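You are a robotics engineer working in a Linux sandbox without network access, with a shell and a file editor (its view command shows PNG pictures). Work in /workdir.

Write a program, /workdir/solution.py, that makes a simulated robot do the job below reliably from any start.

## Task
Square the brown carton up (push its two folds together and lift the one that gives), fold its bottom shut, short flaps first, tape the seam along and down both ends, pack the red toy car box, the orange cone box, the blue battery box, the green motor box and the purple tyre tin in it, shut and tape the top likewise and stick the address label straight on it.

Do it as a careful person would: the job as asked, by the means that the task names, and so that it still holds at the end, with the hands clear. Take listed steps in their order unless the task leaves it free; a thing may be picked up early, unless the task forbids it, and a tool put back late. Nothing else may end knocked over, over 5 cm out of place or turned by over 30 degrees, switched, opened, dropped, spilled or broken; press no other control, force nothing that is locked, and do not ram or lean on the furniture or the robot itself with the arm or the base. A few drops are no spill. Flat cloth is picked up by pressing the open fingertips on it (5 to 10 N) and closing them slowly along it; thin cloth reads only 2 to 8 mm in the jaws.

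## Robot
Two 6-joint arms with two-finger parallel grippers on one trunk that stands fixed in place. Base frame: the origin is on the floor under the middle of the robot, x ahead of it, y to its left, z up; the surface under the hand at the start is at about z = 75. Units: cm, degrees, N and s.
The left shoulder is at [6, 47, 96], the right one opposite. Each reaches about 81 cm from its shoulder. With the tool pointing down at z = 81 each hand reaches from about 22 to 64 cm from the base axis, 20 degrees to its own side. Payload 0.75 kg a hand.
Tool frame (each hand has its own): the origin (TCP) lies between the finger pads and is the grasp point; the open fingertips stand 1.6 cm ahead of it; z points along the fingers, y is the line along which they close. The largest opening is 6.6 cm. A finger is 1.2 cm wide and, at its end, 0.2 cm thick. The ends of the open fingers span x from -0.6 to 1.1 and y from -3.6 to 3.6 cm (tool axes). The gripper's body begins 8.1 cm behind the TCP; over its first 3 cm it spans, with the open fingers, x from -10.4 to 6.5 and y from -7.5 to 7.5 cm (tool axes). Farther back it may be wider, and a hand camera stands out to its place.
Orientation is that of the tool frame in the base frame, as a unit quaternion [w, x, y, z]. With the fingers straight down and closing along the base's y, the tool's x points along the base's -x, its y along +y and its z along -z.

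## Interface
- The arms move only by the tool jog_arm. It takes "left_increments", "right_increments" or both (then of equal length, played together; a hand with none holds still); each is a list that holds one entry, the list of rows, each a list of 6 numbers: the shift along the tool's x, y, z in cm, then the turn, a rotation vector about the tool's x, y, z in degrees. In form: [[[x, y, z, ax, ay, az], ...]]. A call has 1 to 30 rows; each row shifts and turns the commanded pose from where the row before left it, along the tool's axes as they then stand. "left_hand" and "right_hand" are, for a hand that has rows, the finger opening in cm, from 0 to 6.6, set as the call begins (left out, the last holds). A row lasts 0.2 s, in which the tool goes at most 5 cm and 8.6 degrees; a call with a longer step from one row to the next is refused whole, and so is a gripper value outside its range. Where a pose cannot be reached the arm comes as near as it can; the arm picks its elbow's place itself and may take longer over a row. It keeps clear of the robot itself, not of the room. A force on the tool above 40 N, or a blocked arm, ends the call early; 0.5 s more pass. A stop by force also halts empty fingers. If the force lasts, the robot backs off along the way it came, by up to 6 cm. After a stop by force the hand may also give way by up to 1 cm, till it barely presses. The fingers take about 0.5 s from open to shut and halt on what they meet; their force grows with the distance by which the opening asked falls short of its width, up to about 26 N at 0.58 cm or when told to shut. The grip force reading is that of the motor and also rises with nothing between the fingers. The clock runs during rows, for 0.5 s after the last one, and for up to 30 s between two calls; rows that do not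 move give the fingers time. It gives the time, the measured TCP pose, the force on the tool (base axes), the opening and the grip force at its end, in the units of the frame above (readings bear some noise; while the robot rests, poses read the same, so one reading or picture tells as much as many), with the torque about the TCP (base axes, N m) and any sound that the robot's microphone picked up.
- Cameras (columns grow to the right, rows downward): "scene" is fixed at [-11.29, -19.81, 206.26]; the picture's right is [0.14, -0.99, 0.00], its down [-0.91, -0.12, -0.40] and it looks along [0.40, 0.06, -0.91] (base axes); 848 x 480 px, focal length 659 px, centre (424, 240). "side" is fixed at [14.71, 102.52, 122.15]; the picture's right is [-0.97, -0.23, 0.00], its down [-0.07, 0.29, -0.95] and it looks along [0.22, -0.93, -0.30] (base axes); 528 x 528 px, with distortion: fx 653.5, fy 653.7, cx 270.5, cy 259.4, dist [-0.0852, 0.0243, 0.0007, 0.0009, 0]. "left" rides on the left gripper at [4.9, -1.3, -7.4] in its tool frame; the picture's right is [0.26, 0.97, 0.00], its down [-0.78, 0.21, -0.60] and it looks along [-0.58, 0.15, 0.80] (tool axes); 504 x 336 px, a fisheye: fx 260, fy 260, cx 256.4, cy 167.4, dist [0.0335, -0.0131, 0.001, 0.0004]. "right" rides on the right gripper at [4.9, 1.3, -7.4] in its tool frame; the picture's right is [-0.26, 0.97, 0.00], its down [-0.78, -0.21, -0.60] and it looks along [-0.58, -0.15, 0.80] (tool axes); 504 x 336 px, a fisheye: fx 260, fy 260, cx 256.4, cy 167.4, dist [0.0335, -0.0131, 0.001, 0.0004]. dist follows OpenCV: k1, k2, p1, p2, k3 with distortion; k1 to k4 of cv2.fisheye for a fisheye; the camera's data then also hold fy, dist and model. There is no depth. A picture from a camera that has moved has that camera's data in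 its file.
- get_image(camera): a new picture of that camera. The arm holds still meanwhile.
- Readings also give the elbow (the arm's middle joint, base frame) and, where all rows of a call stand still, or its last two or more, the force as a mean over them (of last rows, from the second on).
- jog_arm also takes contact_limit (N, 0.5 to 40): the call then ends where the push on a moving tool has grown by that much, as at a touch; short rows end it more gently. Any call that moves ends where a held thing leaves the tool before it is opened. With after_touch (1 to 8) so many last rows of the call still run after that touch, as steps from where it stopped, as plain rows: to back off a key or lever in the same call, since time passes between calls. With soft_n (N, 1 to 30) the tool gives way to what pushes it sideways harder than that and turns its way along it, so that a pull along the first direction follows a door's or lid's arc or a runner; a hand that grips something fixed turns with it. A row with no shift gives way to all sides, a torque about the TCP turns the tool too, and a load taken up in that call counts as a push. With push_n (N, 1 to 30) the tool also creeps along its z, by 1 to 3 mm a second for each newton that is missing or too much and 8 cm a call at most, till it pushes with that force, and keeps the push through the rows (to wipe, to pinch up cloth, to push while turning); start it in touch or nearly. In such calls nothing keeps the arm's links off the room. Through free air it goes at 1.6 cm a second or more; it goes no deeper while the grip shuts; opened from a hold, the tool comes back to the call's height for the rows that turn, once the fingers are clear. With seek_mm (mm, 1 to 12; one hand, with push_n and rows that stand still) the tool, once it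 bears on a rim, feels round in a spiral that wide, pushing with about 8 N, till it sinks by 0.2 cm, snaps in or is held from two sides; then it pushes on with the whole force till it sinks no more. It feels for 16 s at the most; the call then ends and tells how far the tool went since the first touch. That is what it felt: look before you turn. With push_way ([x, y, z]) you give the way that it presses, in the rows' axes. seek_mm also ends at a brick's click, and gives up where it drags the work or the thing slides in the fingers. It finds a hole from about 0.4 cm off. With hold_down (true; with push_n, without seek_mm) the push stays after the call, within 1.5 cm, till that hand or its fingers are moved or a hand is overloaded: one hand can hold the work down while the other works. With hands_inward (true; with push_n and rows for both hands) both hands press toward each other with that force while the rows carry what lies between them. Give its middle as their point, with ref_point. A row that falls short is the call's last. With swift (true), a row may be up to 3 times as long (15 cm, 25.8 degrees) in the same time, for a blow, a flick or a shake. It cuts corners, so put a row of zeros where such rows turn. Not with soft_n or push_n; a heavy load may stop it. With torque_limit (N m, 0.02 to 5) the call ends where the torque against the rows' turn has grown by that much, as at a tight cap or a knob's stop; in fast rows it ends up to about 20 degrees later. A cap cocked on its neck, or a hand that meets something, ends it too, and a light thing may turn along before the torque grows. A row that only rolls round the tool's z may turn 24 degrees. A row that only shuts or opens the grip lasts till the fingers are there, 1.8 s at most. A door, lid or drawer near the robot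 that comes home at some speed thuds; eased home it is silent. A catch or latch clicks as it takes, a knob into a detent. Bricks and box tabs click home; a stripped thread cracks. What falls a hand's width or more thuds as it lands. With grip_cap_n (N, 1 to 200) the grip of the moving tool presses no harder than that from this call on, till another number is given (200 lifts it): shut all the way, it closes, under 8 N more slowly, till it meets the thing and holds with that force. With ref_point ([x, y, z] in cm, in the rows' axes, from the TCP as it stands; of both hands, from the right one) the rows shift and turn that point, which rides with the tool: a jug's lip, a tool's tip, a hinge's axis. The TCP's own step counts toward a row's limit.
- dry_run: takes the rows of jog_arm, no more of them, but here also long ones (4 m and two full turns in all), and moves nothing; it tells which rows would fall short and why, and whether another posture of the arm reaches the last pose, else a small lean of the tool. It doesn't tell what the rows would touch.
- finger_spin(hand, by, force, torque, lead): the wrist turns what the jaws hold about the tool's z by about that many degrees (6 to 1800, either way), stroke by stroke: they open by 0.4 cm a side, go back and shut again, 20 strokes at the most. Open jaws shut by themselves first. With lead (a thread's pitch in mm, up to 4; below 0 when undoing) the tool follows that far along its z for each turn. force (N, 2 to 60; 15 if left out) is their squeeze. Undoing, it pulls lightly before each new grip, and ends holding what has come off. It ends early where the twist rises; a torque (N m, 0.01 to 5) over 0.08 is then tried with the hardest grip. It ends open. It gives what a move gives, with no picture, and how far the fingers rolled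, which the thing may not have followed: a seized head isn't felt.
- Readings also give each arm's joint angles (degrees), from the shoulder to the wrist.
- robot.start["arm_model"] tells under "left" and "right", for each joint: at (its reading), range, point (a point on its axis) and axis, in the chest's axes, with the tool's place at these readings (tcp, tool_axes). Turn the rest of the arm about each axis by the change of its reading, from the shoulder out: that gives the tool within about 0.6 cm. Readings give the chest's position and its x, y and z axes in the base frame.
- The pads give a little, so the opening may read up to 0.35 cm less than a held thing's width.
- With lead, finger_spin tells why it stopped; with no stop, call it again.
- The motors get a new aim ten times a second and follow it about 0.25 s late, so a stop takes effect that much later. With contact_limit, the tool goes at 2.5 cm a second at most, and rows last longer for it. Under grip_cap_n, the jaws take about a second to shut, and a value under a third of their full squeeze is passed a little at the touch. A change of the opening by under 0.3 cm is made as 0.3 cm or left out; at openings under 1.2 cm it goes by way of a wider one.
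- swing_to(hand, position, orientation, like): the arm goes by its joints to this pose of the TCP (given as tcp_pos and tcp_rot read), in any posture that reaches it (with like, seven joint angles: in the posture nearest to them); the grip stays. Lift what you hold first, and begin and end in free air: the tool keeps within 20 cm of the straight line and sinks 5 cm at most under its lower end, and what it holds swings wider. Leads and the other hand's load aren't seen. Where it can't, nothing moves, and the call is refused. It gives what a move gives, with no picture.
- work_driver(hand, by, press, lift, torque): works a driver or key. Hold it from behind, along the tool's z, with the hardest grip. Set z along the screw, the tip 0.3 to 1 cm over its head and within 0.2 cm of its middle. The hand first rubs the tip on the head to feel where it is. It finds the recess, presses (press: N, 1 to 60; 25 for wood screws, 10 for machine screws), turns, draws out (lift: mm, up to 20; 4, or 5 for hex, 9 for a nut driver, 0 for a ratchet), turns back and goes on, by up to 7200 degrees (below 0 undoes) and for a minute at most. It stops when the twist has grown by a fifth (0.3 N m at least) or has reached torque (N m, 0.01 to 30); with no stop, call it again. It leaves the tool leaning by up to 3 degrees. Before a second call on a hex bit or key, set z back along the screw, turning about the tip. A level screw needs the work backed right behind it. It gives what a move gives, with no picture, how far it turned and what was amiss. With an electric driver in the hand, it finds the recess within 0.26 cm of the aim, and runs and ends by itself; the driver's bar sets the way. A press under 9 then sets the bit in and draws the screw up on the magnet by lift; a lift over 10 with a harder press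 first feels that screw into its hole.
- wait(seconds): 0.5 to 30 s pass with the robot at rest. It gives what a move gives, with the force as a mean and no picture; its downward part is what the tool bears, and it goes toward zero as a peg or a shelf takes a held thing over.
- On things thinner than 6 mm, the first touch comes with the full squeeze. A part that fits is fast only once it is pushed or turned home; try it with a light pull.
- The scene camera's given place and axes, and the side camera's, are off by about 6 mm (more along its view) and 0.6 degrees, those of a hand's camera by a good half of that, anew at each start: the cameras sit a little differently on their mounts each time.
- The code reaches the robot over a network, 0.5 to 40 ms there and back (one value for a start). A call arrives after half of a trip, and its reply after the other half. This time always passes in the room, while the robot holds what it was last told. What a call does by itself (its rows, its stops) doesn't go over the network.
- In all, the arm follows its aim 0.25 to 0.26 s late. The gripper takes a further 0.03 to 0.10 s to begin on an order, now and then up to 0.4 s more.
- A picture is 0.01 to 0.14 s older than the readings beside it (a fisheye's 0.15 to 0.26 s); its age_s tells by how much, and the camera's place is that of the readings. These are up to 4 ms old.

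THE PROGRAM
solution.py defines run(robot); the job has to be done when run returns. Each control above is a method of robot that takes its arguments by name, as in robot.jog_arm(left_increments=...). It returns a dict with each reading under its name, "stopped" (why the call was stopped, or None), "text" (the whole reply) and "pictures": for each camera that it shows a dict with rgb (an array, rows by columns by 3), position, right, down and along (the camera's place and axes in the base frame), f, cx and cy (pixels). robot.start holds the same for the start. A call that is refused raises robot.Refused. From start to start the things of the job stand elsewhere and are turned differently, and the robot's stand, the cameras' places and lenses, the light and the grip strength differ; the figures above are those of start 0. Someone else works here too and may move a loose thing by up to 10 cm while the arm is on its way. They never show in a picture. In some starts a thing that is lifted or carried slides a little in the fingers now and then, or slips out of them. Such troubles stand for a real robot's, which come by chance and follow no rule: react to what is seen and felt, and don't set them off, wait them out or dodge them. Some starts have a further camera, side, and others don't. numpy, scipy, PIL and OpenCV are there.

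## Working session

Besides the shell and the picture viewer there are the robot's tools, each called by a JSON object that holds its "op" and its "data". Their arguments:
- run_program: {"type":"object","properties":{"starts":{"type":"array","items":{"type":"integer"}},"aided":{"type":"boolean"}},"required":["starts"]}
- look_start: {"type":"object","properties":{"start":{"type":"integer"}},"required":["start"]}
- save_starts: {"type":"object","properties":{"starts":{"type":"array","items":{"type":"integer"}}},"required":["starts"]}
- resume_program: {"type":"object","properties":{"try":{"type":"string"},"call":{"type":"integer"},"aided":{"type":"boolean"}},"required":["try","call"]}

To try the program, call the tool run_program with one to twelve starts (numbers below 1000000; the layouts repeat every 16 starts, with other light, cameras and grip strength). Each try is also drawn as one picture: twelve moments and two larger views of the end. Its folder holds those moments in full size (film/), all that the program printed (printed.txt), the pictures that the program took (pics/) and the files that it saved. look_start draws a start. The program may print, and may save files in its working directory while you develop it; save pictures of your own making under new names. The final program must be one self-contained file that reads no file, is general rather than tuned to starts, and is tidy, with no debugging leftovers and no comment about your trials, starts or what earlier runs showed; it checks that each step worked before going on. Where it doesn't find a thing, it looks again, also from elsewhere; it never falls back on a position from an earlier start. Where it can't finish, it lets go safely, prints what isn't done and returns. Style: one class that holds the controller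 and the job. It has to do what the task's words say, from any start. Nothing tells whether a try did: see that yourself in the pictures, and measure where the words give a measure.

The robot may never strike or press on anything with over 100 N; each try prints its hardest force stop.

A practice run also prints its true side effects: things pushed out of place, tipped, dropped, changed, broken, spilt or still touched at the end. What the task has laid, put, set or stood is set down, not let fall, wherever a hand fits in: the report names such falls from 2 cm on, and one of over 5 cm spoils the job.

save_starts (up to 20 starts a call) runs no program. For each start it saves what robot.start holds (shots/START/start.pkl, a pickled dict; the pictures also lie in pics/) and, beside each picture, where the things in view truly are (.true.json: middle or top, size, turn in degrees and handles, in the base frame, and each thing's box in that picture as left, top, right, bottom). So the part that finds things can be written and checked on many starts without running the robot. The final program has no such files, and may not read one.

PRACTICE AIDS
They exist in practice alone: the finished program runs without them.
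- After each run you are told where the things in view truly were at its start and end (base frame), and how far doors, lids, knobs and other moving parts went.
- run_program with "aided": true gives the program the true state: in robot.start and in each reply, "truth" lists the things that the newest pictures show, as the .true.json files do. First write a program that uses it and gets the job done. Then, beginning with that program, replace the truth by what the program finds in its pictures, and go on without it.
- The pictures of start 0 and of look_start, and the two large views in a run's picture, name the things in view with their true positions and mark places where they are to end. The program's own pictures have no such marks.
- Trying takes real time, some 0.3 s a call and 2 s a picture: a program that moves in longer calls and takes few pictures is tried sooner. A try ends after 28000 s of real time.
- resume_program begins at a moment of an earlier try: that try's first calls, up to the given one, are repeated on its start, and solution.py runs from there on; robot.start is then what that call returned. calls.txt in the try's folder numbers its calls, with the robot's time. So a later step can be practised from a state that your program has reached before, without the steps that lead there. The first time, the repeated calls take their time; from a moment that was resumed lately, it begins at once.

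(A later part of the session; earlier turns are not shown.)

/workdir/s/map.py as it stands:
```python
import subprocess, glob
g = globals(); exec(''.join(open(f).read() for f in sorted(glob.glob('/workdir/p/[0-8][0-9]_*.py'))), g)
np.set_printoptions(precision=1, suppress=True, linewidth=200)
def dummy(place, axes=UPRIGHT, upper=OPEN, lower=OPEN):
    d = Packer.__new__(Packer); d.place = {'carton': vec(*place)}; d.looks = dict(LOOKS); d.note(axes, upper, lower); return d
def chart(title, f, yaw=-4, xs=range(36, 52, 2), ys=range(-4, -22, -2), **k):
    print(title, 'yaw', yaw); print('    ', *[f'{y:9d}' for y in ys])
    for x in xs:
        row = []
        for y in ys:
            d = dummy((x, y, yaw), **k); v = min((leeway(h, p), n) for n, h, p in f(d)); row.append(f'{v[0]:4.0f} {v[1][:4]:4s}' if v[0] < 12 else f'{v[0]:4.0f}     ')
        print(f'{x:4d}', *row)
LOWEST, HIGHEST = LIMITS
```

```bash
cd /workdir; cat p/33_carry.py p/35_flaps.py p/40_tape.py p/45_pack.py
```

```text
    # ------------------------------------------------------------ moving the carton

    def tray_edge(self):
        return within(self.place['tray'], LOOKS['tray'][1][0])[:, 1].min()

    def bench(self):
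        """The place at which both hands can work on the carton's upper end."""
        return vec(np.interp(self.place['table'][0], (15, 23, 31, 37), (36, 41, 41, 46)), min(-12, self.tray_edge() - 13.5), -5)

    def berth(self):
        """The place at which the carton is packed."""
        return vec(self.bench()[0] - 2, min(-19, self.tray_edge() - 27), 0)

    def course(self, place, tip=0, yaw=0, lift=2.0):
        """The poses by which the carton goes to a place just above the table, tipped forward and turned on the way."""
        poses, start = [], self.place['carton']
        for t in np.linspace(0, 1, 13):
            axes = turn(Z, yaw * np.interp(t, (0.3, 1), (0, 1))) @ turn(Y, tip * np.interp(t, (0, 0.7), (0, 1))) @ self.attitude
            poses.append(shifted(self.body(start + t * (place - start), axes), lift * Z))
        self.place['carton'] = place
        self.note(axes, self.upper, self.lower)
        return poses + [self.body()]

    def carry(self, along, slant, place, **way):
        """Takes the carton to a place by its upper right flap, gripped so far along it with the tool at this slant."""
        grasp = turn(Y, -slant) @ DOWN

        def on_flap(body, back=0.0):
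            return body[0] + body[1] @ (vec(along, -7.7, 10.6) - back * grasp[:, 2]), body[1] @ grasp

        self.travel(right=shifted(on_flap(self.body(), 6), 1.5 * Z), right_hand=6.6)
        self.confirm('carton')
        self.move(right=[shifted(on_flap(self.body(), 1.5), 1.0 * Z), on_flap(self.body())], step=1.5)
        self.grip('right', 0, touching=['right'], grip_cap_n=200)
        self.say('taken', self.opening('right'))
        if not 0.12 < self.opening('right') < 0.8:
            raise RuntimeError('the flap is not between the fingers')
        self.move(right=[on_flap(body) for body in self.course(place, **way)], step=1.5, angle=5, touching=['right'])
        self.say('carried', self.opening('right'))
        self.grip('right', 4)
        self.move(right=on_flap(self.body(), 6))

    def stand_up(self):
        """Stands the lying carton on its far end, with its seam away from the robot."""
        self.find_carton()
        self.carry(1, 20, self.bench(), tip=90, yaw=-90)

    def tip_forward(self):
        """Takes the carton between both hands and sets it on its far wall."""
        def clasping(bodies, gap, force=0):
            return {hand: [pushing(tip_at(middle + axes @ vec(1.2 * side - 3.4, side * (7.85 + gap), 0.5),
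                                          axes @ pointing(-90 * side, 0, -10 * side)), -side * force * axes[:, 1])
                           for middle, axes in bodies] for hand, side in SIDE.items()}

        self.find_carton()
        self.travel(**{hand: shifted(poses[0], 4 * Z) for hand, poses in clasping([self.body()], 4).items()}, left_hand=6.6, right_hand=6.6)
        self.confirm('carton')
        self.move(**clasping([self.body()], 1.5), step=1.5)
        for gap in np.arange(0.6, -2.5, -0.4):
            self.move(**clasping([self.body()], gap), step=0.5, touching=SIDE)
            held = (self.lag('left') - self.lag('right'))[1]
            if held > 1:
                break
        else:
            raise RuntimeError('the carton is not between the hands')
        gap += held / 2
        self.move(**clasping([self.body()], gap, 7), step=0.5)
        self.say('clasped', gap, held)
        course = self.course(self.place['carton'] * (1, 1, 0), tip=90)
        self.move(**clasping(course[:5], gap, 7), step=1, angle=4)
        self.say('tipping')
        self.move(**clasping(course[5:], gap, 7), step=1, angle=4)
        self.say('tipped')
        self.move(**clasping([self.body()], gap), step=0.5, touching=SIDE)
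        self.move(**clasping([self.body()], 4), step=1)
        self.note(turn(Y, -90), OPEN, SHUT)

    def turn_over(self):
        """Sets the carton, which is on its far wall, on its taped end at the place for packing."""
        self.find_carton()
        self.carry(2, -12, self.berth(), tip=90)
    # ------------------------------------------------------------ folding an end shut

    def on_near_flap(self, angle, off=0.0):
        """The left hand's pose with its shut fingers on the near short flap at this angle, or so far off it."""
        radius, out = np.interp(angle, (30, 100), (5.2, 3.9)), 0.3 + off
        pose = self.finger((-11.3 + radius * sin(angle) - out * cos(angle), np.interp(angle, (40, 90), (-0.5, 1)),
                            radius * cos(angle) + out * sin(angle)), pointing(-25, 42, -60))
        force = 0 if off else np.interp(angle, (0, 35), (0, 4))
        return pushing(pose, self.body()[1] @ (force * vec(cos(angle), 0, -sin(angle))))

    def on_far_flap(self, angle, radius=None, off=0.0):
        """The right hand's pose with the farther of its open fingers on the far short flap at this angle, or so far off it."""
        radius, lean = radius or np.interp(angle, (30, 95), (5.5, 6.6)), np.interp(angle, (20, 90), (28, 12))
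        pose = self.finger((11.3 - radius * sin(angle) + (0.3 + off) * cos(angle), np.interp(angle, (40, 90), (-1.5, -3.2)),
                            radius * cos(angle) + (0.2 + off) * sin(angle)), turn(X, lean) @ WEDGE, 3.3)
        force = 0 if off else np.interp(angle - self.upper[0], (0, 35, 105), (0, 26, 38)) / radius
        return pushing(pose, self.body()[1] @ (force * vec(-cos(angle), 0, -sin(angle))))

    def wedging(self, along, high, force=0):
        """The right hand's pose with its open fingers between the short flaps' edges."""
        return pushing(self.finger((along, -3.6, high), pointing(0, 86, 90)), -force * Z)

    def on_long_flap(self, hand, angle, force=0.0, up=0.0, along=None):
        """The pose with the flank of the shut fingers on the edge of the hand's long flap, bearing down on it."""
        side, level = SIDE[hand], self.body()[1]
        axes = level @ pointing(-78 * side, np.interp(angle, (55, 85), (15, 26)), 180)
        edge = self.at(along or (-5.5 if hand == 'left' else 0), side * 7.7 * (1 - sin(angle)), 0.45 + 7.7 * cos(angle) + 0.17 * sin(angle) + up)
        return pushing((edge - axes @ vec(-1.2, 0, -0.4), axes), -force * Z)

    def fold_shut(self):
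        """Folds the upper end's short flaps in and holds them down till a long flap is over them; creases both long flaps."""
        def crease(hand, first, last):
            self.move(**{hand: [self.on_long_flap(hand, angle, np.interp(angle, (35, 60, 85), (8.5, 6, 5.5)))
                                for angle in range(first, last + 1, 5)]}, step=0.7)

        def let_go(hand):
            self.move(**{hand: [self.on_long_flap(hand, angle, np.interp(angle, (45, 80), (0, 4))) for angle in range(80, 34, -5)]
                         + [self.on_long_flap(hand, 20, up=3), shifted(self.on_long_flap(hand, 0, up=6), 4 * SIDE[hand] * Y)]}, step=1.5)

        self.find_carton()
        near = [self.on_near_flap(min(angle + max(angle - 50, 0) / 3, 102)) for angle in range(-15, 106, 8)]
        far = [self.on_far_flap(angle) for angle in range(-15, 106, 8)]
        self.travel(left=self.on_near_flap(-25, 3), right=shifted(self.on_far_flap(max(self.upper[0] - 30, -15)), 4.5 * Z),
                    left_hand=0, right_hand=6.6)
        self.confirm('carton')
        if self.upper[0]:       # a creased far flap cannot bear against the near one; pressed down, it pins the carton
            self.move(left=near[0], right=[self.on_far_flap(angle, 3.8) for angle in range(20, 101, 10)], step=1)
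            self.say('pinned')
            self.move(left=near, step=1)
            self.say('near')
            self.move(right=[self.on_far_flap(90, 3.8, 1.5), self.on_far_flap(80, 6.2, 2), self.on_far_flap(85, 6.2)], step=1)
        else:
            self.move(left=near, right=far[:-2], step=1)
        self.say('short flaps')
        self.move(right=[self.wedging(1.6, -0.4, 4), self.wedging(1.0, -1.8, 4)], step=0.7)
        self.say('far down')
        self.move(right=self.wedging(0, -3, 4), step=0.5)
        self.say('wedge')
        self.move(left=[self.on_near_flap(90, 1.5), self.on_near_flap(30, 5), self.on_near_flap(20, 9)],
                  step=1.5)
        self.say('wedged')
        self.travel(left=self.on_long_flap('left', 0, up=3))
        self.move(left=self.on_long_flap('left', 0), step=1)
        crease('left', 0, 40)
        self.say('left 40')
        self.move(right=[self.wedging(0, -2), self.wedging(0, 11), shifted(self.wedging(0, 15), -7 * Y)], step=2)
        self.say('out')
        crease('left', 45, 85)
        self.say('left 85')
        let_go('left')
        self.note(UPRIGHT, (90, 90, 42, 0), self.lower)
        self.find_carton()
        self.travel(right=self.on_long_flap('right', 0, up=3), right_hand=0)
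        self.move(right=self.on_long_flap('right', 0), step=1)
        crease('right', 0, 40)
        self.say('right 40')
        crease('right', 45, 85)
        self.say('right 85')
        let_go('right')
        self.note(UPRIGHT, (90, 90, 40, 40), self.lower)


    def on_face(self, angle, off=0.0):
        """The right hand's pose with its shut fingertips on the creased right flap at this angle, or so far off it."""
        out, force = 0.65 + off, 0 if off else np.interp(angle, (40, 90), (0, 8))
        pose = self.finger((5.5, 5 * sin(angle) - out * cos(angle) - 7.7, 0.45 + 5 * cos(angle) + out * sin(angle)),
                           pointing(80, 55, 180))
        return pushing(pose, self.body()[1] @ (force * vec(0, cos(angle), -sin(angle))))

    def holding(self, along, across, high, force=0, dip=28):
        """The left hand's pose with its shut fingers laid over the long flaps."""
        return pushing(self.finger((along, across, 1.35 + high), pointing(-80, dip, 180)), -force * Z)

    def hold_shut(self):
        """Closes both long flaps, the right one ahead, and leaves the left hand pressing on their seam."""
        self.find_carton()
        self.travel(left=self.on_long_flap('left', 20, up=3, along=-3), right=self.on_face(20, 3), left_hand=0, right_hand=0)
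        self.confirm('carton')
        angles = range(30, 91, 5)
        self.move(left=[self.on_long_flap('left', angle, np.interp(angle, (35, 85), (0, 6)), along=-3) for angle in angles],
                  right=[self.on_face(min(30 + 1.3 * (angle - 30), 90)) for angle in angles], step=0.7)
        self.say('closed')
        self.move(left=[self.holding(-3, -2.4, 0, 8), self.holding(-3, -2.4, 0, 19)], step=0.5)
        self.move(right=[self.on_face(90, 0.5), self.on_face(90, 3), shifted(self.on_face(90, 7), -12 * Y)], step=2)
        self.say('held')
        self.note(UPRIGHT, SHUT, self.lower)

    # ------------------------------------------------------------ the tape gun

    def on_gun(self, place, angle=0):
        """The right hand's pose on the handle of the gun at this place, with the gun tipped up on its roller."""
        pivot = vec(11.6, GUN_GRASP[1], 0)
        return within(place, pivot + turn(Y, angle) @ (GUN_GRASP - pivot)), turn(Z, place[2]) @ DOWN

    def note_gun(self, roller, swing):
        """Takes the gun to be held with its roller at this point of the tool, swung down by this angle between the pads."""
        self.swing, self.contact['right'] = swing, roller
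        axes = DOWN.T @ turn(Y, swing)
        self.load['right'] = roller + (np.vstack([block(s.min(0), s.max(0), 3) for s in BULK['tape gun']]) - ROLLER) @ axes.T
        self.weight['right'] = [(roller + axes @ (GUN_MIDDLE - ROLLER), 3.6 * Z)]

    def sight_gun(self):
        """Learns from above how the gun sits in the hand; tells how far off it was."""
        (point, axes), roller = self.pose('right'), self.contact['right']

        def model(at):
            return [point + axes @ roller + (at[0], at[1], 0) + (points - ROLLER) @ (axes @ DOWN.T @ turn(Y, at[2])).T
                    for points in GUN]

        at, _, share = fit([self.look('scene')], 'amber', model, vec(0, 0, self.swing), vec(0.7, 0.7, 3))
        if share < 0.4:
            raise RuntimeError('the tape gun is not in the hand')
        self.note_gun(roller + at[:2] @ axes[:2], at[2])
        self.say('sighted', at, share)
        return np.linalg.norm(at[:2])

    def take_gun(self):
        """Grips the handle lightly and lifts it, so that the gun swings down between the pads; then grips hard."""
        self.travel(right=self.viewpoint('right', spot(self.place['tape gun'])[0] - 8 * X, pointing(45, 70), 30), right_hand=5)
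        if not self.find('tape gun', [self.look('scene'), self.look('right')]):
            raise RuntimeError('the tape gun is not to be seen')
        place = self.place['tape gun']
        self.travel(right=shifted(self.on_gun(place), 5 * Z))
        self.move(right=self.on_gun(place), step=1.5)
        self.grip('right', 0, rows=7, touching=['right'], grip_cap_n=9)
        if self.gun_home is None or apart(place, self.gun_home) > 3:
            self.gun_home = place
        del self.place['tape gun']
        self.held['right'] = 'tape gun', self.return_gun
        self.move(right=[pushing(self.on_gun(place, angle), 2 * Z) for angle in range(5, 41, 5)], step=1)
        self.grip('right', 0, touching=['right'], grip_cap_n=200)
        self.note_gun(DOWN.T @ turn(Y, 42) @ (ROLLER - GUN_GRASP) + 0.5 * Z, 42)
        self.move(right=shifted(self.on_gun(place, 42), 5 * Z), step=1)
        self.say('lifted', self.opening('right'))

    def return_gun(self):
        place = self.gun_home
        self.travel(right=aloft(0))
        self.move(right=shifted(self.on_gun(place, self.swing), 6 * Z))
        self.move(right=self.on_gun(place, self.swing), step=1)
        self.weight['right'], self.load['right'], self.contact['right'] = [], np.zeros((0, 3)), TIP
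        self.move(right=[self.on_gun(place, angle) for angle in np.linspace(self.swing, 0, 8)], step=1, touching=['right'])
        self.say('laid')
        self.grip('right', 5)
        del self.held['right']
        self.move(right=shifted(self.on_gun(place), 8 * Z), step=2)
        self.place['tape gun'] = place

    # ------------------------------------------------------------ taping

    def rolling(self, along, high, lean, force=(0, 0), across=0.0):
        """The right hand's pose with the roller over the seam's line, pressing with a force along the seam and upward."""
        level = self.body()[1]
        axes = level @ turn(Y, -lean) @ np.column_stack([-Z, X, -Y]) @ turn(Y, -self.swing) @ DOWN
        return pushing((self.at(along, across, high) - axes @ self.contact['right'], axes), level @ vec(force[0], 0, force[1]))

    def line_up(self, *where):
        """Brings the roller over the seam's line, by sight."""
        for _ in range(3):
            self.move(right=self.rolling(*where))
            if self.sight_gun() < 0.4:
                break
        self.move(right=self.rolling(*where))

    def tape(self):
        """Holds the upper end shut and rolls tape up its far wall, along its seam and down its near wall."""
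        wall, top, depth = 12.45, 1.9, -4.8
        self.find('carton', [self.look('scene')], 3)
        self.move(right=self.rolling(4, 3, 15, across=-20), step=2, angle=5)
        self.move(right=self.rolling(8.5, top + 3.5, 15, across=-12))
        self.line_up(8.5, top + 3.5, 15)
        self.move(right=self.rolling(8.5, top + 1.5, 15))
        sunk = self.touch('right', self.rolling(8.5, top + 1.5, 15), most=4.5) - 1.5
        self.note_gun(self.contact['right'] + sunk * self.aim['right'][1][2], self.swing)
        self.say('felt', sunk)
        self.line_up(8.5, top + 1.2, 15)
        self.move(right=[self.rolling(wall + 1.2, top + 1.2, 20), self.rolling(wall + 1.2, depth, 5), self.rolling(wall, depth, 5)], step=1.5)
        self.move(right=self.rolling(wall, depth, 5, (-6, 0)), step=0.6)
        self.say('far wall', self.last['right_torque'], self.opening('right'))
        self.move(right=self.rolling(wall, -0.3, 12, (-6, 0)), step=0.6)
        self.say('far edge', self.last['right_torque'], self.opening('right'))
        self.move(right=[self.rolling(wall, -0.3, 12), self.rolling(wall + 1, 0, 15), self.rolling(wall + 0.5, top + 1, 20),
                         self.rolling(10.5, top + 1, 15)], step=1)
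        self.move(right=[self.rolling(10.5, top, 15), self.rolling(10.5, top, 15, (0, -8)), self.rolling(3.5, top, 5, (0, -8))], step=0.6)
        self.say('top')
        self.move(left=[self.holding(-3, -2.4, 0), self.holding(-3, -2.4, 2), self.holding(0, 5, 2, dip=35), self.holding(0, 5, 0, dip=35),
                        self.holding(0, 5, 0, 19, 35)], step=1)
        self.say('shifted')
        self.move(right=[self.rolling(-10.5, top, 12, (0, -8))], step=0.6)
        self.say('near edge')
        self.move(right=[self.rolling(-10.5, top, 12), self.rolling(-11, top + 4, 12), self.rolling(-6, top + 4, 12, across=-15)], step=2)
        for pose in (aloft(90), aloft(-130), self.rolling(-wall - 2, top + 6, 60, across=-8)):
            self.travel(right=pose)
        self.line_up(-wall - 2, top + 2, 60)
        self.move(right=[self.rolling(-wall - 1.5, -0.3, 60), self.rolling(-wall, -0.3, 60)], step=1)
        self.move(right=self.rolling(-wall, -0.3, 60, (6.5, 0)), step=0.6)
        self.say('near wall', self.last['right_torque'], self.opening('right'))
        self.move(right=self.rolling(-wall, depth, 60, (6.5, 0)), step=0.6)
        self.say('near foot', self.last['right_torque'], self.opening('right'))
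        self.move(right=[self.rolling(-wall, depth, 60), self.rolling(-wall - 2, depth, 60), self.rolling(-wall - 2, top + 6, 60, across=-8)], step=1.5)
        self.travel(right=aloft(-130))
        self.move(left=[self.holding(0, 5, 0, dip=35), self.holding(0, 7, 5, dip=35)], step=1)
        self.say('taped')

    def taped(self, seen, middle, out, length):
        """Whether the picture shows tape on both sides of the seam's line, over a length of a face about this point."""
        axes = self.body()[1] @ np.column_stack([np.cross(Y, out), Y, out])
        plane = grid(self.at(*middle), axes, (length / 2, 6.5), 4)
        colours = cv2.blur(sample(seen, plane).astype('float32') * self.gains[seen['name']], (5, 3)) + 2
        redness = np.log(colours[..., 0] / colours[..., 2])
        lanes = np.minimum(redness[18:26].max(0), redness[27:35].max(0)) - np.median(np.r_[redness[:10], redness[-10:]])
        self.say('tape', lanes.min(), np.median(lanes), cams=())
        self.keep('tape', sample(seen, grid(self.at(*middle), axes, (length / 2 + 3, 9), 8)), lanes)
        return lanes.min() > 0.2

    def inspect_tape(self):
        """Looks at the seam and at both end walls; tells whether the tape is all there."""
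        self.find_carton()
        whole = [self.taped(self.look('scene'), (0, 0, 0.7), Z, 19)]
        self.park('left')
        for end in (1, -1):
            middle = (11.5 * end, 0, -2.3)
            self.travel(right=self.vantage('right', self.at(*middle), self.body()[1] @ unit((end, -0.5, 0.4)), 26))
            whole.append(self.taped(self.look('right'), middle, end * X, 3.5))
        return all(whole)

    def seal(self):
        """Tapes the upper end shut."""
        self.hold_shut()
        self.take_gun()
        self.tape()
        self.return_gun()
        if not self.inspect_tape():
            self.say('TAPE INCOMPLETE')

    # ------------------------------------------------------------ packing

    def relay(self, name):
        """A free place beside the carton at which the right hand can take this thing."""
        edge, space = self.place['table'][0], block((-4.5, -5, 1), (4.5, 5, 1))
        spots = [vec(np.clip(38, edge + 7, edge + 14) + more, self.berth()[1] + 21, -90) for more in (0, 4, -4, 8)]
        return max(spots, key=lambda place: min(self.room(within(place, space), name, 'tray', 'platform'), 1))

    def packed(self, name):
        """Whether a thing was last seen inside the carton."""
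        middle, axes = self.body()
        return np.all(np.abs((spot(self.place[name])[0] - middle) @ axes)[:2] < (11.3, 7.8))

    def on_thing(self, name, place, dip, up=0.0, back=0.0):
        """The pose round a thing at this place, or so far above and behind; the hand points along the place's heading."""
        axes = pointing(place[2], dip)
        return within(place, (3.3 - abs(SLOTS[name][1]), 0, GOODS[name][2] - 0.3 + up)) - back * axes[:, 2], axes

    def grasps(self, name, hands, dips):
        """Ways to take a thing up, as merit, hand, place and dip; the merit is negative for those that will not do."""
        length, width, _ = GOODS[name]
        x, y, angle = self.place[name]
        for azimuth in range(0, 360, 30) if length == width else (angle, angle + 180):
            for hand, dip in [(hand, dip) for hand in hands for dip in dips]:
                poses = [self.on_thing(name, (x, y, azimuth), dip, *off) for off in ((0, 0), (1, 10), (8, 0))]
                free = min(leeway(hand, pose) for pose in poses)
                room = min(self.room(hand_points(pose, min(width + 1.6, 6.6)), name, 'tray') for pose in poses) if free > 0 else 0
                yield min(free - 10, 12, 12 * room) - dip / 100, hand, vec(x, y, azimuth), dip

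    def pick(self, name, hands, dips):
        """Takes a thing up by its sides, in the best of these ways; gives the hand and its dip."""
        width, before = GOODS[name][1], vec(0, 0, 0)
        for _ in range(4):
            _, hand, place, dip = max(self.grasps(name, hands, dips), key=lambda grasp: grasp[0])
            self.travel(**{hand: self.on_thing(name, place, dip, 1, 10), hand + '_hand': 6.6})
            if apart(place, before) < 0.8:
                break
            before = place
            self.seek(name, [self.look(hand), self.look('scene')])
        self.move(**{hand: self.on_thing(name, place, dip, 0.5, 3.5), hand + '_hand': min(width + 1.8, 6.6)}, step=2)
        self.move(**{hand: self.on_thing(name, place, dip)}, step=1, touching=[hand])
        if self.lag(hand)[2] < 1:
            self.grip(hand, 0, touching=[hand], grip_cap_n=200)
        self.say('gripped', name, hand, dip, self.opening(hand))
        if not self.holds(hand) or self.lag(hand)[2] >= 1:
            raise RuntimeError(f'the {name} is not between the fingers')
        point, axes = self.on_thing(name, place, dip)
        self.load[hand] = (within(place, LOOKS[name][1][0]) - point) @ axes
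        self.held[hand] = name, lambda: self.put_by(hand, name, dip)
        del self.place[name]
        self.move(**{hand: self.on_thing(name, place, dip, 6)}, step=1.5)
        return hand, dip

    def holds(self, hand):
        return 2.3 < self.opening(hand) < 6.3

    def put(self, hand, name, place, dip, base, over):
        """Lowers the thing from so high over a place till it rests on what is there, and lets it go."""
        self.move(**{hand: self.on_thing(name, place, dip, base + 4.5)}, step=1.5)
        sunk = self.touch(hand, self.on_thing(name, place, dip, base + 4.5), most=4.7, needed=False, firm=0.8)
        self.say('down', name, self.opening(hand), sunk)
        if not self.holds(hand):
            raise RuntimeError(f'the {name} has slipped')
        self.grip(hand, min(self.opening(hand) + 1.2, 6.6), touching=[hand])
        self.load[hand], self.place[name] = np.zeros((0, 3)), place
        del self.held[hand]
        self.move(**{hand: self.on_thing(name, place, dip, over)}, step=2)

    def put_by(self, hand, name, dip):
        """Sets the thing down beside the carton."""
        place = max((self.relay(name) + (0, 0, turned) for turned in (0, 180)),
                    key=lambda place: min(leeway(hand, self.on_thing(name, place, dip, up)) for up in (0, 7)))
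        self.travel(**{hand: self.on_thing(name, place, dip, 7)})
        self.put(hand, name, place, dip, -0.3, 7)

    def shove(self, name, slot):
        """Pushes the thing that was put first on to the carton's far end, by opening the fingers beside it."""
        def beside(along, up):
            return shifted(self.on_thing(name, slot, 61, up), (along - SLOTS[name][0]) * self.body()[1][:, 0])

        self.move(right=beside(-1.2, 6), right_hand=0, step=1)
        self.move(right=beside(-1.2, 0.5), step=1.5)
        self.grip('right', 6.6)
        self.move(right=beside(1.9, 0.5), step=0.7, touching=['right'])
        self.say('shoved')
        self.move(right=[beside(0.5, 0.5), beside(0.5, 6)], step=1.5)

    def pack(self, name):
        """Puts a thing in the carton with the right hand; where that cannot get at it, it is first set beside the carton."""
        self.park()
        overview = [self.look('scene')]
        for other in list(GOODS)[list(GOODS).index(name) + 1:]:
            self.find(other, overview)
        self.seek(name, overview, 12, 90)
        if self.packed(name):
            return
        if max(grasp[0] for grasp in self.grasps(name, ['right'], [61])) < 3:
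            hand, dip = self.pick(name, SIDE, (61, 75, 90))
            self.put_by(hand, name, dip)
        self.find_carton()
        self.park('left')
        self.pick(name, ['right'], [61])
        along, across = SLOTS[name]
        slot = vec(*self.at(along, across, 0)[:2], self.place['carton'][2] + 90 * np.sign(across))
        self.travel(right=self.on_thing(name, slot, 61, 20.5))
        self.confirm('carton')
        self.put('right', name, slot, 61, 0.5, 6)
        if name == next(iter(GOODS)):
            self.shove(name, slot)
        self.move(right=shifted(self.aim['right'], 14.5 * Z), step=2)

    def pull_in(self):
        """Slides the packed carton to the bench."""
        self.find_carton()
        for name in GOODS:
            self.place.pop(name, None)
        self.carry(0, 10, self.bench(), lift=0.2)
```

```bash
cd /workdir; cat p/50_label.py p/90_run.py p/95_dev.py p/mock.py p/mockpatch.py; cat s/l
```

```text
    # ------------------------------------------------------------ the label

    def pinching(self, place, along, high, dip, back=0.0):
        """The left hand's pose, so far behind a point over a label's place, for a label that dips away from it."""
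        axes = spot(place)[1] @ turn(Y, dip) @ pointing(-13, 0, 90)
        return tip_at(within(place, (along, 0, high)) - back * axes[:, 2], axes)

    def take_label(self):
        """Pinches the label's overhang and peels it off the feeder."""
        self.park()
        self.seek('carton', [self.look('scene')])
        self.seek('label', [self.look('scene')])
        place = self.place['label']
        self.travel(left=shifted(self.pinching(place, -4.4, 7.9, 18, 6), 3 * Z), left_hand=3.2)
        self.move(left=[self.pinching(place, -4.4, 7.9, 18, back) for back in (4, 0)], step=1)
        self.grip('left', 0, touching=['left'], grip_cap_n=200)
        self.say('pinched', self.opening('left'))
        self.move(left=[self.pinching(place, along, high, dip) for along, high, dip in
                        ((-4.3, 9.4, 20), (-4, 12, 22), (-2.8, 16, 20), (-3.5, 19.5, 15))], step=0.7)

    def sight_label(self, place, along, high):
        """Where the label would come to lie that the hand holds over this place."""
        def model(at):
            return [within(at, [(along + x, y, high + z) for x, z in ends for y in (-3.8, 3.8)])
                    for ends in zip(curve(at[3]), curve(at[3])[1:])]

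        def curve(droop):
            dips = 15 + droop * vec(0, 0.6, 0.9, 1)
            return np.cumsum([(-1.3 * cos(15), 1.3 * sin(15)), *zip(2.85 * cos(dips), -2.85 * sin(dips))], axis=0)

        seen = self.look('scene')
        at, _, share = fit([seen], 'white', model, np.append(place, 25), vec(0.5, 0.5, 3, 5))
        self.say('label', at, at[:3] - place, share)
        if share < 0.5:
            raise RuntimeError('the label is not in the hand')
        return at[:3]

    def dabbing(self, place, along, across, up=0.0):
        """The right hand's pose with its fingertips pressing on the label at this place, or so far above."""
        pose = tip_at(within(place, (along, across, 10.8 + up)), spot(place)[1] @ pointing(85, 65, 180))
        return pushing(pose, (0 if up else -9) * Z)

    def stick_label(self):
        """Lays the label along the seam, its far end first, and presses it down all over."""
        self.take_label()
        self.confirm('carton')
        goal = vec(*self.at(0, 2.5, 0)[:2], self.place['carton'][2])
        self.move(left=self.pinching(goal, -3.4, 19.5, 15))
        place = 2 * goal - self.sight_label(goal, -3.4, 19.5)
        self.move(left=self.pinching(place, -3.4, 19.5, 15))
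        self.sight_label(goal, -3.4, 19.5)
        self.travel(right=self.dabbing(goal, 3, -14, 6), right_hand=1.8)
        self.move(left=[self.pinching(place, *where) for where in ((-3.4, 16, 15), (-3.7, 14.5, 15), (-4.1, 13, 15), (-4.2, 12.2, 18))],
                  step=0.5)
        self.say('laid', self.label_truth(), cams=())
        self.move(right=[self.dabbing(goal, 3.9, 0, 3), self.dabbing(goal, 3.9, 0, 0.5), self.dabbing(goal, 3.9, 0),
                         self.dabbing(goal, 3.9, 0, 1.5), self.dabbing(goal, 1, 0, 1.5), self.dabbing(goal, 1, 0)], step=1)
        self.say('pinned', self.label_truth(), cams=())
        self.move(left=[self.pinching(place, -4.2, 12.5, 18)] * 4, left_hand=1.3)
        self.say('opened', self.label_truth(), cams=())
        self.move(left=[self.pinching(place, -7, 12.5, 18), self.pinching(place, -9, 14, 18, 2)], step=0.5)
        self.say('left', self.label_truth(), cams=())
        self.park('left')
        self.move(right=self.dabbing(goal, 1, 0, 1.5), step=1)
        for along, across in [(along, across) for along in (0, -3.9, 3.9) for across in (0, -2.6, 2.6)]:
            self.move(right=[self.dabbing(goal, along, across, up) for up in (2.2, 0, 0, 0, 2.2)], step=1)
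        self.say('dabbed', self.label_truth(), cams=())
        self.park('right')
        self.say('done', self.label_truth())

    # ------------------------------------------------------------ the job

    def steps(self):
        return [('finding the things', self.get_bearings), ('squaring the carton up', self.open_up),
                ('standing it up', self.stand_up), ('folding its bottom shut', self.fold_shut), ('taping its bottom', self.seal),
                ('tipping it', self.tip_forward), ('turning it over', self.turn_over),
                *[(f'packing the {name}', lambda name=name: self.pack(name)) for name in GOODS],
                ('drawing it near', self.pull_in), ('folding its top shut', self.fold_shut), ('taping its top', self.seal),
                ('sticking the label on', self.stick_label)]

    def open_up(self):
        self.square_up()
        self.lock_square()

    def recover(self):
        """After a mishap: puts down what the hands still hold, notes where they lost the rest, and draws them back."""
        self.last = self.robot.wait(seconds=1)
        for hand in SIDE:
            if hand in self.held and self.opening(hand) < 1:
                self.place[self.held.pop(hand)[0]] = self.tip(hand) * (1, 1, 0)
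                self.load[hand], self.weight[hand], self.contact[hand] = np.zeros((0, 3)), [], TIP
            self.aim[hand] = self.pose(hand)
            self.rebase(hand)
            if hand not in self.held:
                self.grip(hand, min(self.opening(hand) + 1.5, 6.6))
        self.park(*(SIDE.keys() - self.held))
        for _, put_down in list(self.held.values()):
            put_down()
        self.park()

    def attempt(self, what, step):
        """Does a step, beginning anew after each mishap; tells whether it got done."""
        for again in range(5):
            try:
                if again:
                    self.recover()
                step()
                return True
            except (RuntimeError, self.robot.Refused) as error:
                print(f'While {what}: {error}')
        return False


import pickle, glob, os, time
np.set_printoptions(precision=1, suppress=True, linewidth=200)


import builtins
def print(*a, **k):
    if 'MOCK' in globals(): return builtins.print(*a, **k)
    with open('log.txt', 'a') as f: builtins.print(*a, file=f)
    if not str(a[0]).startswith((' #', '==', '   ')) or 'LOUD' in globals(): builtins.print(*a)


class Counter:
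    def __init__(s, robot): s.r = robot; s.n = 0; s.start = robot.start; s.Refused = getattr(robot, 'Refused', Exception); s.truth = {}
    def __getattr__(s, k):
        def f(**a):
            out = getattr(s.r, k)(**a); s.n += 1
            if k == 'get_image': s.truth.update({t['name']: dict(t, n=s.n) for t in out.get('truth', [])})
            elif out.get('stopped') and 'contact_limit' not in a: print('   STOP', s.n, out['stopped'][:60])
            if out.get('sound'): print('   SOUND', s.n, out['sound'])
            return out
        return f


class Dev(Packer):
    def told(s, since=0):
        T = {n: t for n, t in s.robot.truth.items() if t['n'] > since}; c = T.get('brown carton')
        return (f"C{c['centre']} {c.get('yaw')} t{c.get('tilt')} " if c else '') + ' '.join(sorted(f"{n.split()[2][0]}{n.split()[3][0]}={t['now']:.0f}" for n, t in T.items() if n.startswith('brown') and 'now' in t and abs(t['now']) > 1 and n[13:] not in ('back wall',)))
    def label_truth(s):
        if 'MOCK' in globals() or not VERBOSE: return ''
        s.look('scene'); t = s.robot.truth.get('address label'); return f"{t['centre']} {t.get('yaw')} t{t.get('tilt')} {t.get('foot_top_z')}" if t else ''
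    def gun_truth(s, n):
        t = s.robot.truth.get('red tape gun')
        if 'tape gun' in s.place or not t or t['n'] <= n or 'handles' not in t: return ''
        p, R = s.pose('right'); c = vec(*t['handles'][0]); w = vec(*t['centre']) - c; a = unit(np.cross(w, R[:, 1])); h = turn(a, -11.3) @ unit(w); b = np.cross(a, h)
        P = c + 23.3 * h - 2.7 * b; m, K = s.body(); ht = R.T @ h
        return f"roller{(P - m) @ K - RIM * Z} lean {np.degrees(np.arcsin(h @ K[:, :2]))} swing {heading((-ht[0], ht[2])):.1f} off{R.T @ (P - p) - s.contact['right']}"
    def say(s, *a, cams=('scene',)):
        if 'MOCK' in globals() or not VERBOSE: return
        n = s.robot.n
        for c in cams: s.log.append(('say', a[0], {k: v for k, v in s.look(c).items() if k != 'tint'}, {h: s.pose(h) for h in SIDE}, s.gains, dict(s.robot.truth)))
        print(f' #{n}', *[np.round(v, 2) if isinstance(v, (float, np.ndarray)) else {k: round(float(w), 2) for k, w in v.items()} if isinstance(v, dict) else v for v in a], *[f"{h[0]}{s.lag(h)}" for h in SIDE], s.told(n), s.gun_truth(n))
    def keep(s, *a):
        if 'MOCK' not in globals(): s.log.append((*a, {}))
    def find(s, name, views, *a, **k):
        if 'MOCK' in globals(): return True
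        before = s.place[name]; r = Packer.find(s, name, views, *a, **k)
        if s.index and (name not in GOODS or len(a) or len(views) > 1 or apart(before, s.place[name]) > 1):
            s.log.append((name, s.place[name], s.looks[name], [{k: v for k, v in p.items() if k != 'tint'} for p in views], s.gains, dict(s.robot.truth)))
            print(f' #{s.robot.n} found' if r else f' #{s.robot.n} NOT FOUND', name, s.place[name], f'{apart(before, s.place[name]):.1f}', s.told(s.robot.n - 6) if name == 'carton' else '')
        return r


def saved_state(start):
    best = []
    for folder in sorted(glob.glob('/workdir/runs/*/calls.txt'))[-40:]:
        times = {int(l.split()[0]): float(l.split()[1]) for l in open(folder) if l[0].isdigit()}
        for path in glob.glob(folder[:-9] + 'state_*.pkl'):
            n = int(path.split('_')[-1][:-4])
            if abs(times.get(n, -9) - start['t']) < 0.3:
                st = pickle.load(open(path, 'rb'))
                best.append((abs(times[n] - start['t']) + sum(np.linalg.norm(forward(h, np.delete(start[h + '_joint angles'], 2) + st['offset'][h])[0] - st['aim'][h][0]) for h in SIDE), path, n))
    return min(best)[1:]


def run(robot):
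    resumed = 'MOCK' not in globals() and ('arm_model' not in robot.start or robot.start.get('t', 1) > 0)
    d = Dev.__new__(Dev) if resumed else Dev(Counter(robot)); d.log = []; first = 0
    if 'MOCK' in globals(): robot.prepare(d); first = 1
    elif resumed:
        d.robot = Counter(robot); path, n = saved_state(robot.start); print('from', path[14:]); state = pickle.load(open(path, 'rb')); d.__dict__.update(state); d.robot.n = n; d.last = d.robot.wait(seconds=0.5)
        first = globals().get('STEP', state['index'] + 1)
    try:
        for d.index, (what, step) in list(enumerate(d.steps()))[first:globals().get('LAST')]:
            if 'MOCK' in globals(): robot.stage = f'{d.index} {what[-14:]}'; step(); continue
            if not d.attempt(what, step): print('FAIL', what, d.robot.n); break
            pickle.dump({k: v for k, v in d.__dict__.items() if k not in ('robot', 'log', 'last')}, open(f'state_{d.robot.n}.pkl', 'wb')); print(f'== {d.index} {what} #{d.robot.n} t={d.last["t"]:.0f}')
        else: 'MOCK' in globals() or print('ALL DONE')
    except RuntimeError as e: print('FAIL', what, d.robot.n, e)
    finally:
        if 'MOCK' not in globals(): pickle.dump(d.log, open('finds.pkl', 'wb'))
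"""mock.py [-v] [starts]: ideal kinematics, no world; per stage: least joint leeway, arm gap, room to things"""
import pickle, sys, os, collections
from scipy.spatial import cKDTree
import numpy as np
class Robot:
    def __init__(s, start, g):
        s.g = g; s.Refused = OSError; s.st = start; s.start = pickle.load(open(f'/workdir/shots/{start % 16}/start.pkl', 'rb')); s.t = 0; s.stage = ''
        s.q = {h: np.delete(g['vec'](*s.start[h + '_joint angles']), 2) for h in g['SIDE']}
        s.c = {h: g['forward'](h, s.q[h] + g['lead'](h, s.q[h], 0)) for h in s.q}; s.o = {h: 6.6 for h in s.q}; s.w = {h: 0 for h in s.q}
        s.worst = collections.defaultdict(lambda: dict(lim=(99,), arms=(99,), room=(99,), speed=(99,)))
    def prepare(s, d):
        s.d = d; d.place.update(pickle.load(open('/workdir/s/places.pkl', 'rb'))[s.st % 16]); s.stage = 'park'; d.park()
    def read(s):
        r = dict(t=s.t, stopped=None, text='')
        for h in s.q: r.update({h + '_force': [0, 0, 0], h + '_torque': [0, 0, 0], h + '_opening': s.o[h], h + '_finger_force': 0, h + '_joint angles': np.insert(s.q[h], 2, 0)})
        return r
    def note(s, k, v, *a):
        if v < s.worst[s.stage][k][0]: s.worst[s.stage][k] = (round(float(v), 1), *a)
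    def pts(s, h):
        pose, J, _ = s.g['links'](h, s.q[h]); return np.vstack([s.g['hand_points'](pose, s.o[h]), s.d.load[h] @ pose[1].T + pose[0]]), np.vstack([np.linspace(J[1], J[2], 12), np.linspace(J[2], J[3], 12)])
    def jog_arm(s, **k):
        g = s.g; n = max(len(k.get(h + '_increments', [[]])[0]) for h in s.q); assert 1 <= n <= 30
        for h in s.q: s.o[h] = k.get(h + '_hand', s.o[h])
        ln = next(f.f_lineno for f in iter(lambda f=[sys._getframe()]: f.__setitem__(0, f[0].f_back) or f[0], None) if f.f_code.co_name not in ('f', 'send', 'go', 'move', 'travel', 'grip', 'touch', 'put', 'park', 'stand_back', '_touch', '<lambda>'))
        for i in range(n if 'contact_limit' not in k else (n + 1) // 2):
            for h in s.q:
                if h + '_increments' not in k: continue
                r = np.array(k[h + '_increments'][0][i]); assert np.linalg.norm(r[:3]) <= 5 and np.linalg.norm(r[3:]) <= 8.6
                p, R = s.c[h]; s.c[h] = (p + R @ r[:3], R @ g['spin'](r[3:])); q = g['inverse'](h, s.c[h])
                if q is None: s.note('lim', -99, h[0], ln); continue
                q0 = s.q[h]; s.w[h] = np.clip(s.w[h] + (q - g['lead'](h, q, s.w[h]) - s.q[h]) / .1, -1, 1); s.q[h] = q - g['lead'](h, q, s.w[h])
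                qq = q.copy(); qq[4] = abs(q[4]); m = np.minimum(qq - g['LIMITS'][0], g['LIMITS'][1] - qq); s.note('lim', m.min(), h[0], int(m.argmin()), ln); s.note('speed', -np.abs(s.q[h] - q0).max(), h[0], ln)
                if i % 2 == 0 or i == n - 1:
                    P, A = s.pts(h); P = P[np.linalg.norm(P - s.c[h][0], axis=1) > 5.5]
                    ign = ['carton'] + getattr(s.d, 'handled', []); v = min(s.d.room(P, *ign), P[:, 2].min() - 75, s.d.room(A[6:], *ign) - 3)
                    if v < s.worst[s.stage]['room'][0]: s.note('room', v, h[0], ln, min([(P[:, 2].min() - 75, 'top')] + [(min(s.d.room(P, *(set(s.d.place) - {n})), s.d.room(A[6:], *(set(s.d.place) - {n})) - 3), n[:4]) for n in s.d.place if n not in ign])[1])
            if i % 2 == 0 or i == n - 1:
                a, b = [s.pts(h) for h in s.q]
                s.note('arms', min(cKDTree(a[0]).query(b[0])[0].min(), cKDTree(a[0]).query(b[1])[0].min() - 3.5, cKDTree(b[0]).query(a[1])[0].min() - 3.5), ln)
        s.t += .2 * n + .5; r = s.read(); r['stopped'] = 'touch' if 'contact_limit' in k else None; return r
    def swing_to(s, hand, position, orientation, like):
        g = s.g; s.q[hand] = np.delete(like, 2); s.c[hand] = (np.array(position), g['Rotation'].from_quat(np.roll(orientation, -1)).as_matrix()); return s.read()
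    def get_image(s, camera): return dict(pictures={camera: dict(s.start['pictures'][camera], rgb=np.zeros((8, 8, 3)))})
    def wait(s, seconds): s.t += seconds; return s.read()
def one(st):
    g = {'MOCK': 1}; exec(compile(open('/workdir/solution.py').read(), 'solution', 'exec'), g); exec(open('/workdir/p/mockpatch.py').read(), g)
    g['print'] = lambda *a, **k: print(st, *a, flush=True); r = Robot(st, g); g['run'](r); return dict(r.worst), r.t
if __name__ == '__main__':
    from multiprocessing import Pool
    os.chdir('/tmp'); sts = list(map(int, sys.argv[1:] or range(16))); R = Pool(2).map(one, sts)
    for stage in list(dict.fromkeys(k for w, _ in R for k in w))[-int(os.environ.get('N', 0)):]:
        print(f'{stage:14s}', *[f"{k}={min((w[stage][k], st) for (w, _), st in zip(R, sts) if stage in w)}".replace("'", '').replace(' ', '') for k in ('lim', 'arms', 'room', 'speed')])
    print('time', round(max(t for _, t in R)))
def _touch(s, hand, pose, way=-Z, most=3, needed=True, firm=.5):
    s.move(**{hand: pose if firm == .5 else shifted(pose, 4.6 * way)}); return 0
Packer.touch = _touch
_mr = Packer.make_room
def _make_room(s):
    import sys
    def find(name, *a, **k):
        b = sys._getframe(1).f_locals.get('best')
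        if name == 'carton' and b is not None: s.place[name] = b
    s.seek = find; _mr(s); del s.seek
Packer.make_room = _make_room

_lag = Packer.lag
def _lag2(s, hand):
    import sys
    if sys._getframe(1).f_code.co_name == 'tip_forward': return vec(0, .6 * SIDE[hand], 0) * (sys._getframe(1).f_locals['gap'] < -.5)
    return vec(0, -1, 0) if sys._getframe(1).f_code.co_name == 'raise_fold' else _lag(s, hand)
Packer.lag = _lag2
_tip = Packer.tip
def _tip2(s, hand, across=0.0):
    import sys
    p = _tip(s, hand, across)
    return p - 2 * Y if sys._getframe(1).f_code.co_name == 'span' and hand == 'right' and p[2] > 80 else p
Packer.tip = _tip2
Packer.find_carton = lambda s: (s.stand_back(), 90)[1]
Packer.confirm = lambda s, n: 0
Packer.taped = lambda s, *a: True
Packer.sight_gun = lambda s: 0
_pick = Packer.pick
def _pick2(s, name, *a):
    s.handled = list(GOODS) + ['tray']; return _pick(s, name, *a)
Packer.pick = _pick2
def _opening(s, hand):
    import sys
    n = sys._getframe(1).f_code.co_name
    return .25 if n == 'carry' else 3.5 if n in ('holds', 'put') else s.last[hand + '_opening']
Packer.opening = _opening
Packer.sight_label = lambda s, place, *a: place
#!/bin/bash
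# l RUN N [WIDTH]: last N log lines, short
tail -n ${2:-8} /workdir/runs/$1*/log.txt | sed -E 's/ (bb|fb|lb|rb)=90//g; s/  +/ /g; s/\[ /[/g; s/ \]/]/g; s/-0\. /0 /g; s/ t90//' | cut -c1-${3:-150}
```

```bash
cd /workdir; ls runs | tail -14; grep -n -B3 -A3 -i "left the tool" runs/089_start7/log.txt | sed -E 's/ (bb|fb|lb|rb)=90//g; s/  +/ /g' | cut -c1-170 | head -50; cat s/f.py; cat s/g8.py; cat s/g6.py
```

```text
087_start3
087_start4
087_start5
087_start6
087_start7
089_start0
089_start1
089_start2
089_start3
089_start4
089_start5
089_start6
089_start7
090_start4
54- #212 near wall [0.27, 0.85, 0.27] 2.18 l[-0. 0.3 -0.6] r[ 0.3 -0.2 -0.1] C[42.6, -4.6, 87.6] 165.0 t90 ft=1 lw=88 rw=88 roller[-12.7 1.4 -0.8] lean [56.9 3.4] swing 4
55- #214 near foot [0.15, 0.79, -0.08] 2.21 l[-0.1 0.3 -0.7] r[ 0.4 -0.1 0.2] C[42.6, -4.6, 87.6] 165.0 t90 ft=1 lw=88 rw=88 roller[-12.6 1.5 -5. ] lean [56.9 3.4] swing 
56- #218 taped l[-0.1 -0. -0.5] r[-0.1 -0. 0. ] C[42.6, -4.6, 87.6] 165.0 t90 lw=88 rw=88 roller[ -6.8 -20.1 9. ] lean [-37.1 19. ] swing 46.7 off[ 1.3 -0.7 1.9]
57: STOP 221 stopped in row 6 (right hand): the held thing left the tool;
58-While taping its bottom: an arm was stopped on its way
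59- #232 found carton [ 40. -12.2 -14.7] 0.3 C[42.6, -4.6, 87.6] 165.0 t90 bt=1 ft=1
60- #232 square [ 40. -12.3 -14.3 87.8] 1403.45 0.99364895 l[ 0.3 0.1 -0. ] r[ 0.1 -0.4 0. ] 
--
192- #770 found tape gun [ 37.7 -44.8 -3.5] 1.4 
193- #776 lifted 2.18 l[-0.1 0.1 -0.3] r[ 0.1 -0. 0.1] C[42.0, -4.7, 80.2] -14.0 t90 bt=90 ft=87 lt=90 lw=89 rt=90 roller[ 19.7 -35.8 -2. ] lean [49. 5.4] swing 40.9 off[
194- #778 found carton [ 40.1 -12.6 -13.5] 0.3 C[42.0, -4.7, 80.2] -14.0 t90 bt=90 ft=87 lt=90 lw=89 rt=90
195: STOP 779 stopped in row 14 (right hand): the held thing left the tool
196-While taping its top: an arm was stopped on its way
197- #790 found carton [ 39.9 -12.3 -13.3] 0.4 C[41.8, -4.5, 80.2] -14.0 t90 bt=61 ft=50 lt=88 rt=88
198- #790 square [ 39.8 -12.2 -12.5 90.8] 1019.66 0.9997247 l[ 0.1 -0. 0.2] r[-0.5 0.1 0. ] 
import pickle, time
exec(open('/workdir/s/map.py').read())
exec(open('/workdir/s/v.py').read().split("def bright")[1].join(["def bright", ""]).split("TOP =")[0])
def logs(pattern):
    for f in sorted(glob.glob(f'/workdir/runs/{pattern}/finds.pkl')):
        for e in pickle.load(open(f, 'rb')): yield f.split('/')[-2], e
def ready(views, gains):
    for v in views: v['tint'] = tint(v['rgb'], gains[v['name']])
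    return views
def draw(seen, solids, colour=None, pad=25):
    im = bright(seen['rgb']) if colour is None else np.dstack([((likeness(seen, colour) + 1) * 127).astype('uint8')] * 3)
    P = pixel(seen, np.vstack(solids)); lo = np.maximum(P.min(0) - pad, 0).astype(int); hi = np.minimum(P.max(0) + pad, im.shape[1::-1]).astype(int)
    k = 330 / max(hi - lo); im = cv2.resize(np.ascontiguousarray(im[lo[1]:hi[1], lo[0]:hi[0]]), None, fx=k, fy=k, interpolation=cv2.INTER_CUBIC)
    for s in solids:
        if len(s) == 4: s = np.vstack([np.linspace(s[i], s[j], 8) for i, j in ((0, 1), (1, 3), (3, 2), (2, 0))]); p = pixel(seen, s)
        else: p = cv2.convexHull(pixel(seen, s).astype('float32'))[:, 0]
        cv2.polylines(im, [np.round(((p - lo + .5) * k - .5) * 8).astype('int32')], True, (0, 255, 255), 1, cv2.LINE_AA, 3)
    return im
exec(open('/workdir/s/f.py').read())
import sys
ims=[]
for spec in sys.argv[2:]:
    run,i=spec.split(':'); es=[e for r,e in logs(run) if e[0]==sys.argv[1]]; name,place,looks,views,gains,T=es[int(i)]; ready(views,gains)
    for v in views:
        for c in (None,looks[0]): ims.append(cv2.resize(draw(v,[within(place,p) for p in looks[1]],c),None,fx=.7,fy=.7,interpolation=cv2.INTER_AREA))
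    print(run,{k:np.round(g,2) for k,g in gains.items()})
tile(ims,6)
exec(open('/workdir/s/f.py').read())
import sys
ims=[cv2.putText(bright(e[2]['rgb']).copy(),e[1],(3,14),0,.5,(0,255,255)) for run,e in logs(sys.argv[1]) if e[0]=='say' and e[2]['name']==sys.argv[2]]
ims=[ims[int(i)] for i in sys.argv[3:]] or ims
tile(ims,3)
```

```bash
cd /workdir; sed -n '57,66p;195,215p' runs/089_start7/log.txt | sed -E 's/ (bb|fb|lb|rb)=90//g; s/  +/ /g' | cut -c1-130; python s/g8.py "tape gun" 089_start7:2 089_start7:3 089_start7:5 089_start7:-1
```

```text
 STOP 221 stopped in row 6 (right hand): the held thing left the tool;
While taping its bottom: an arm was stopped on its way
 #232 found carton [ 40. -12.2 -14.7] 0.3 C[42.6, -4.6, 87.6] 165.0 t90 bt=1 ft=1
 #232 square [ 40. -12.3 -14.3 87.8] 1403.45 0.99364895 l[ 0.3 0.1 -0. ] r[ 0.1 -0.4 0. ] 
 #235 confirm 0.12 0.41 l[ 0.1 -0.1 0.5] r[ 0.1 0.1 -0. ] 
 #236 closed l[-0.1 0.1 -0.2] r[-0.4 0.2 -0.5] C[42.7, -4.3, 87.6] 165.0 t90 bt=-1 lw=88 rw=88 
 #239 held l[-0.4 0.1 -0.5] r[-0.4 0.3 -0.1] C[42.6, -4.4, 87.6] 165.0 t90 lw=88 rw=88 
 #244 found tape gun [ 36.7 -43.8 -0.1] 8.8 
 #250 lifted 2.18 l[-0.5 0.1 -0.6] r[-0.1 -0. -0.3] C[42.6, -4.4, 87.6] 165.0 t90 lw=88 rw=88 roller[ 18.3 -34. -11.4] lean [43.4 
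 #252 found carton [ 40.2 -12.2 -14. ] 0.2 C[42.6, -4.4, 87.6] 165.0 t90 lw=88 rw=88
 STOP 779 stopped in row 14 (right hand): the held thing left the tool
While taping its top: an arm was stopped on its way
 #790 found carton [ 39.9 -12.3 -13.3] 0.4 C[41.8, -4.5, 80.2] -14.0 t90 bt=61 ft=50 lt=88 rt=88
 #790 square [ 39.8 -12.2 -12.5 90.8] 1019.66 0.9997247 l[ 0.1 -0. 0.2] r[-0.5 0.1 0. ] 
 #793 confirm 0.31 3.08 l[ 0.2 -0.3 0.5] r[ 0.3 -0.1 -0. ] 
 #794 closed l[-0. 0.1 -0.1] r[ 0.2 -0.3 -0.3] C[41.8, -4.5, 80.2] -14.0 t90 bt=90 ft=88 lt=90 lw=89 rt=90 rw=89 
 #797 held l[-0.1 0.2 -0.4] r[0.1 0. 0. ] C[41.8, -4.5, 80.2] -14.0 t90 bt=90 ft=87 lt=90 lw=89 rt=90 
 #802 NOT FOUND tape gun [ 37. -37.8 0. ] 0.0 
While taping its top: the tape gun is not to be seen
 #813 found carton [ 39.3 -12. -13.9] 0.6 C[41.3, -4.2, 80.2] -14.0 t90 bt=59 ft=50 lt=88 lw=89 rt=88
 #813 square [ 39.3 -12. -13.7 89.9] 1019.49 0.9978851 l[-0.1 -0.2 0.4] r[0.1 0.3 0.3] 
 #816 confirm 0.24 1.46 l[0.1 0.2 0.2] r[ 0.2 -0.1 -0.1] 
 #817 closed l[-0. 0.1 -0.1] r[-0.1 -0.2 -0.3] C[41.3, -4.2, 80.2] -14.0 t90 bt=90 ft=88 lt=90 lw=89 rt=90 rw=89 
 #820 held l[ 0. 0.1 -0.3] r[-0.3 0.1 0.1] C[41.3, -4.2, 80.2] -14.0 t90 bt=90 ft=87 lt=90 lw=89 rt=90 
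 #825 NOT FOUND tape gun [ 37. -37.8 0. ] 0.0 
While taping its top: the tape gun is not to be seen
 #836 found carton [ 38.2 -11.3 -12.5] 1.3 C[40.2, -3.6, 80.2] -14.0 t90 bt=57 ft=50 lt=88 lw=89 rt=88
 #836 square [ 38.2 -11.3 -12.9 90.5] 1022.06 0.9997425 l[ 0.4 -0.1 0.6] r[-0.5 -0. 0.1] 
 #839 confirm 0.22 1.24 l[-0.1 0.1 -0. ] r[ 0.2 -0.2 -0.3] 
 #840 closed l[-0.1 0. -0.1] r[-0. 0. -0.3] C[40.2, -3.6, 80.2] -14.0 t90 bt=90 ft=88 lt=90 lw=89 rt=90 rw=89 
 #843 held l[-0.1 0.2 -0.3] r[-0.1 0.3 0.3] C[40.2, -3.6, 80.2] -14.0 t90 bt=90 ft=87 lt=90 lw=89 rt=90 
089_start7 {'scene': array([1. , 1. , 1.1]), 'left': array([1. , 1. , 1.1]), 'right': array([1., 1., 1.])}
089_start7 {'scene': array([1. , 1. , 1.1]), 'left': array([1. , 1. , 1.1]), 'right': array([1., 1., 1.])}
089_start7 {'scene': array([1. , 1. , 1.1]), 'left': array([1. , 1. , 1.1]), 'right': array([1., 1., 1.])}
089_start7 {'scene': array([1. , 1. , 1.1]), 'left': array([1. , 1. , 1.1]), 'right': array([1., 1., 1.])}
```

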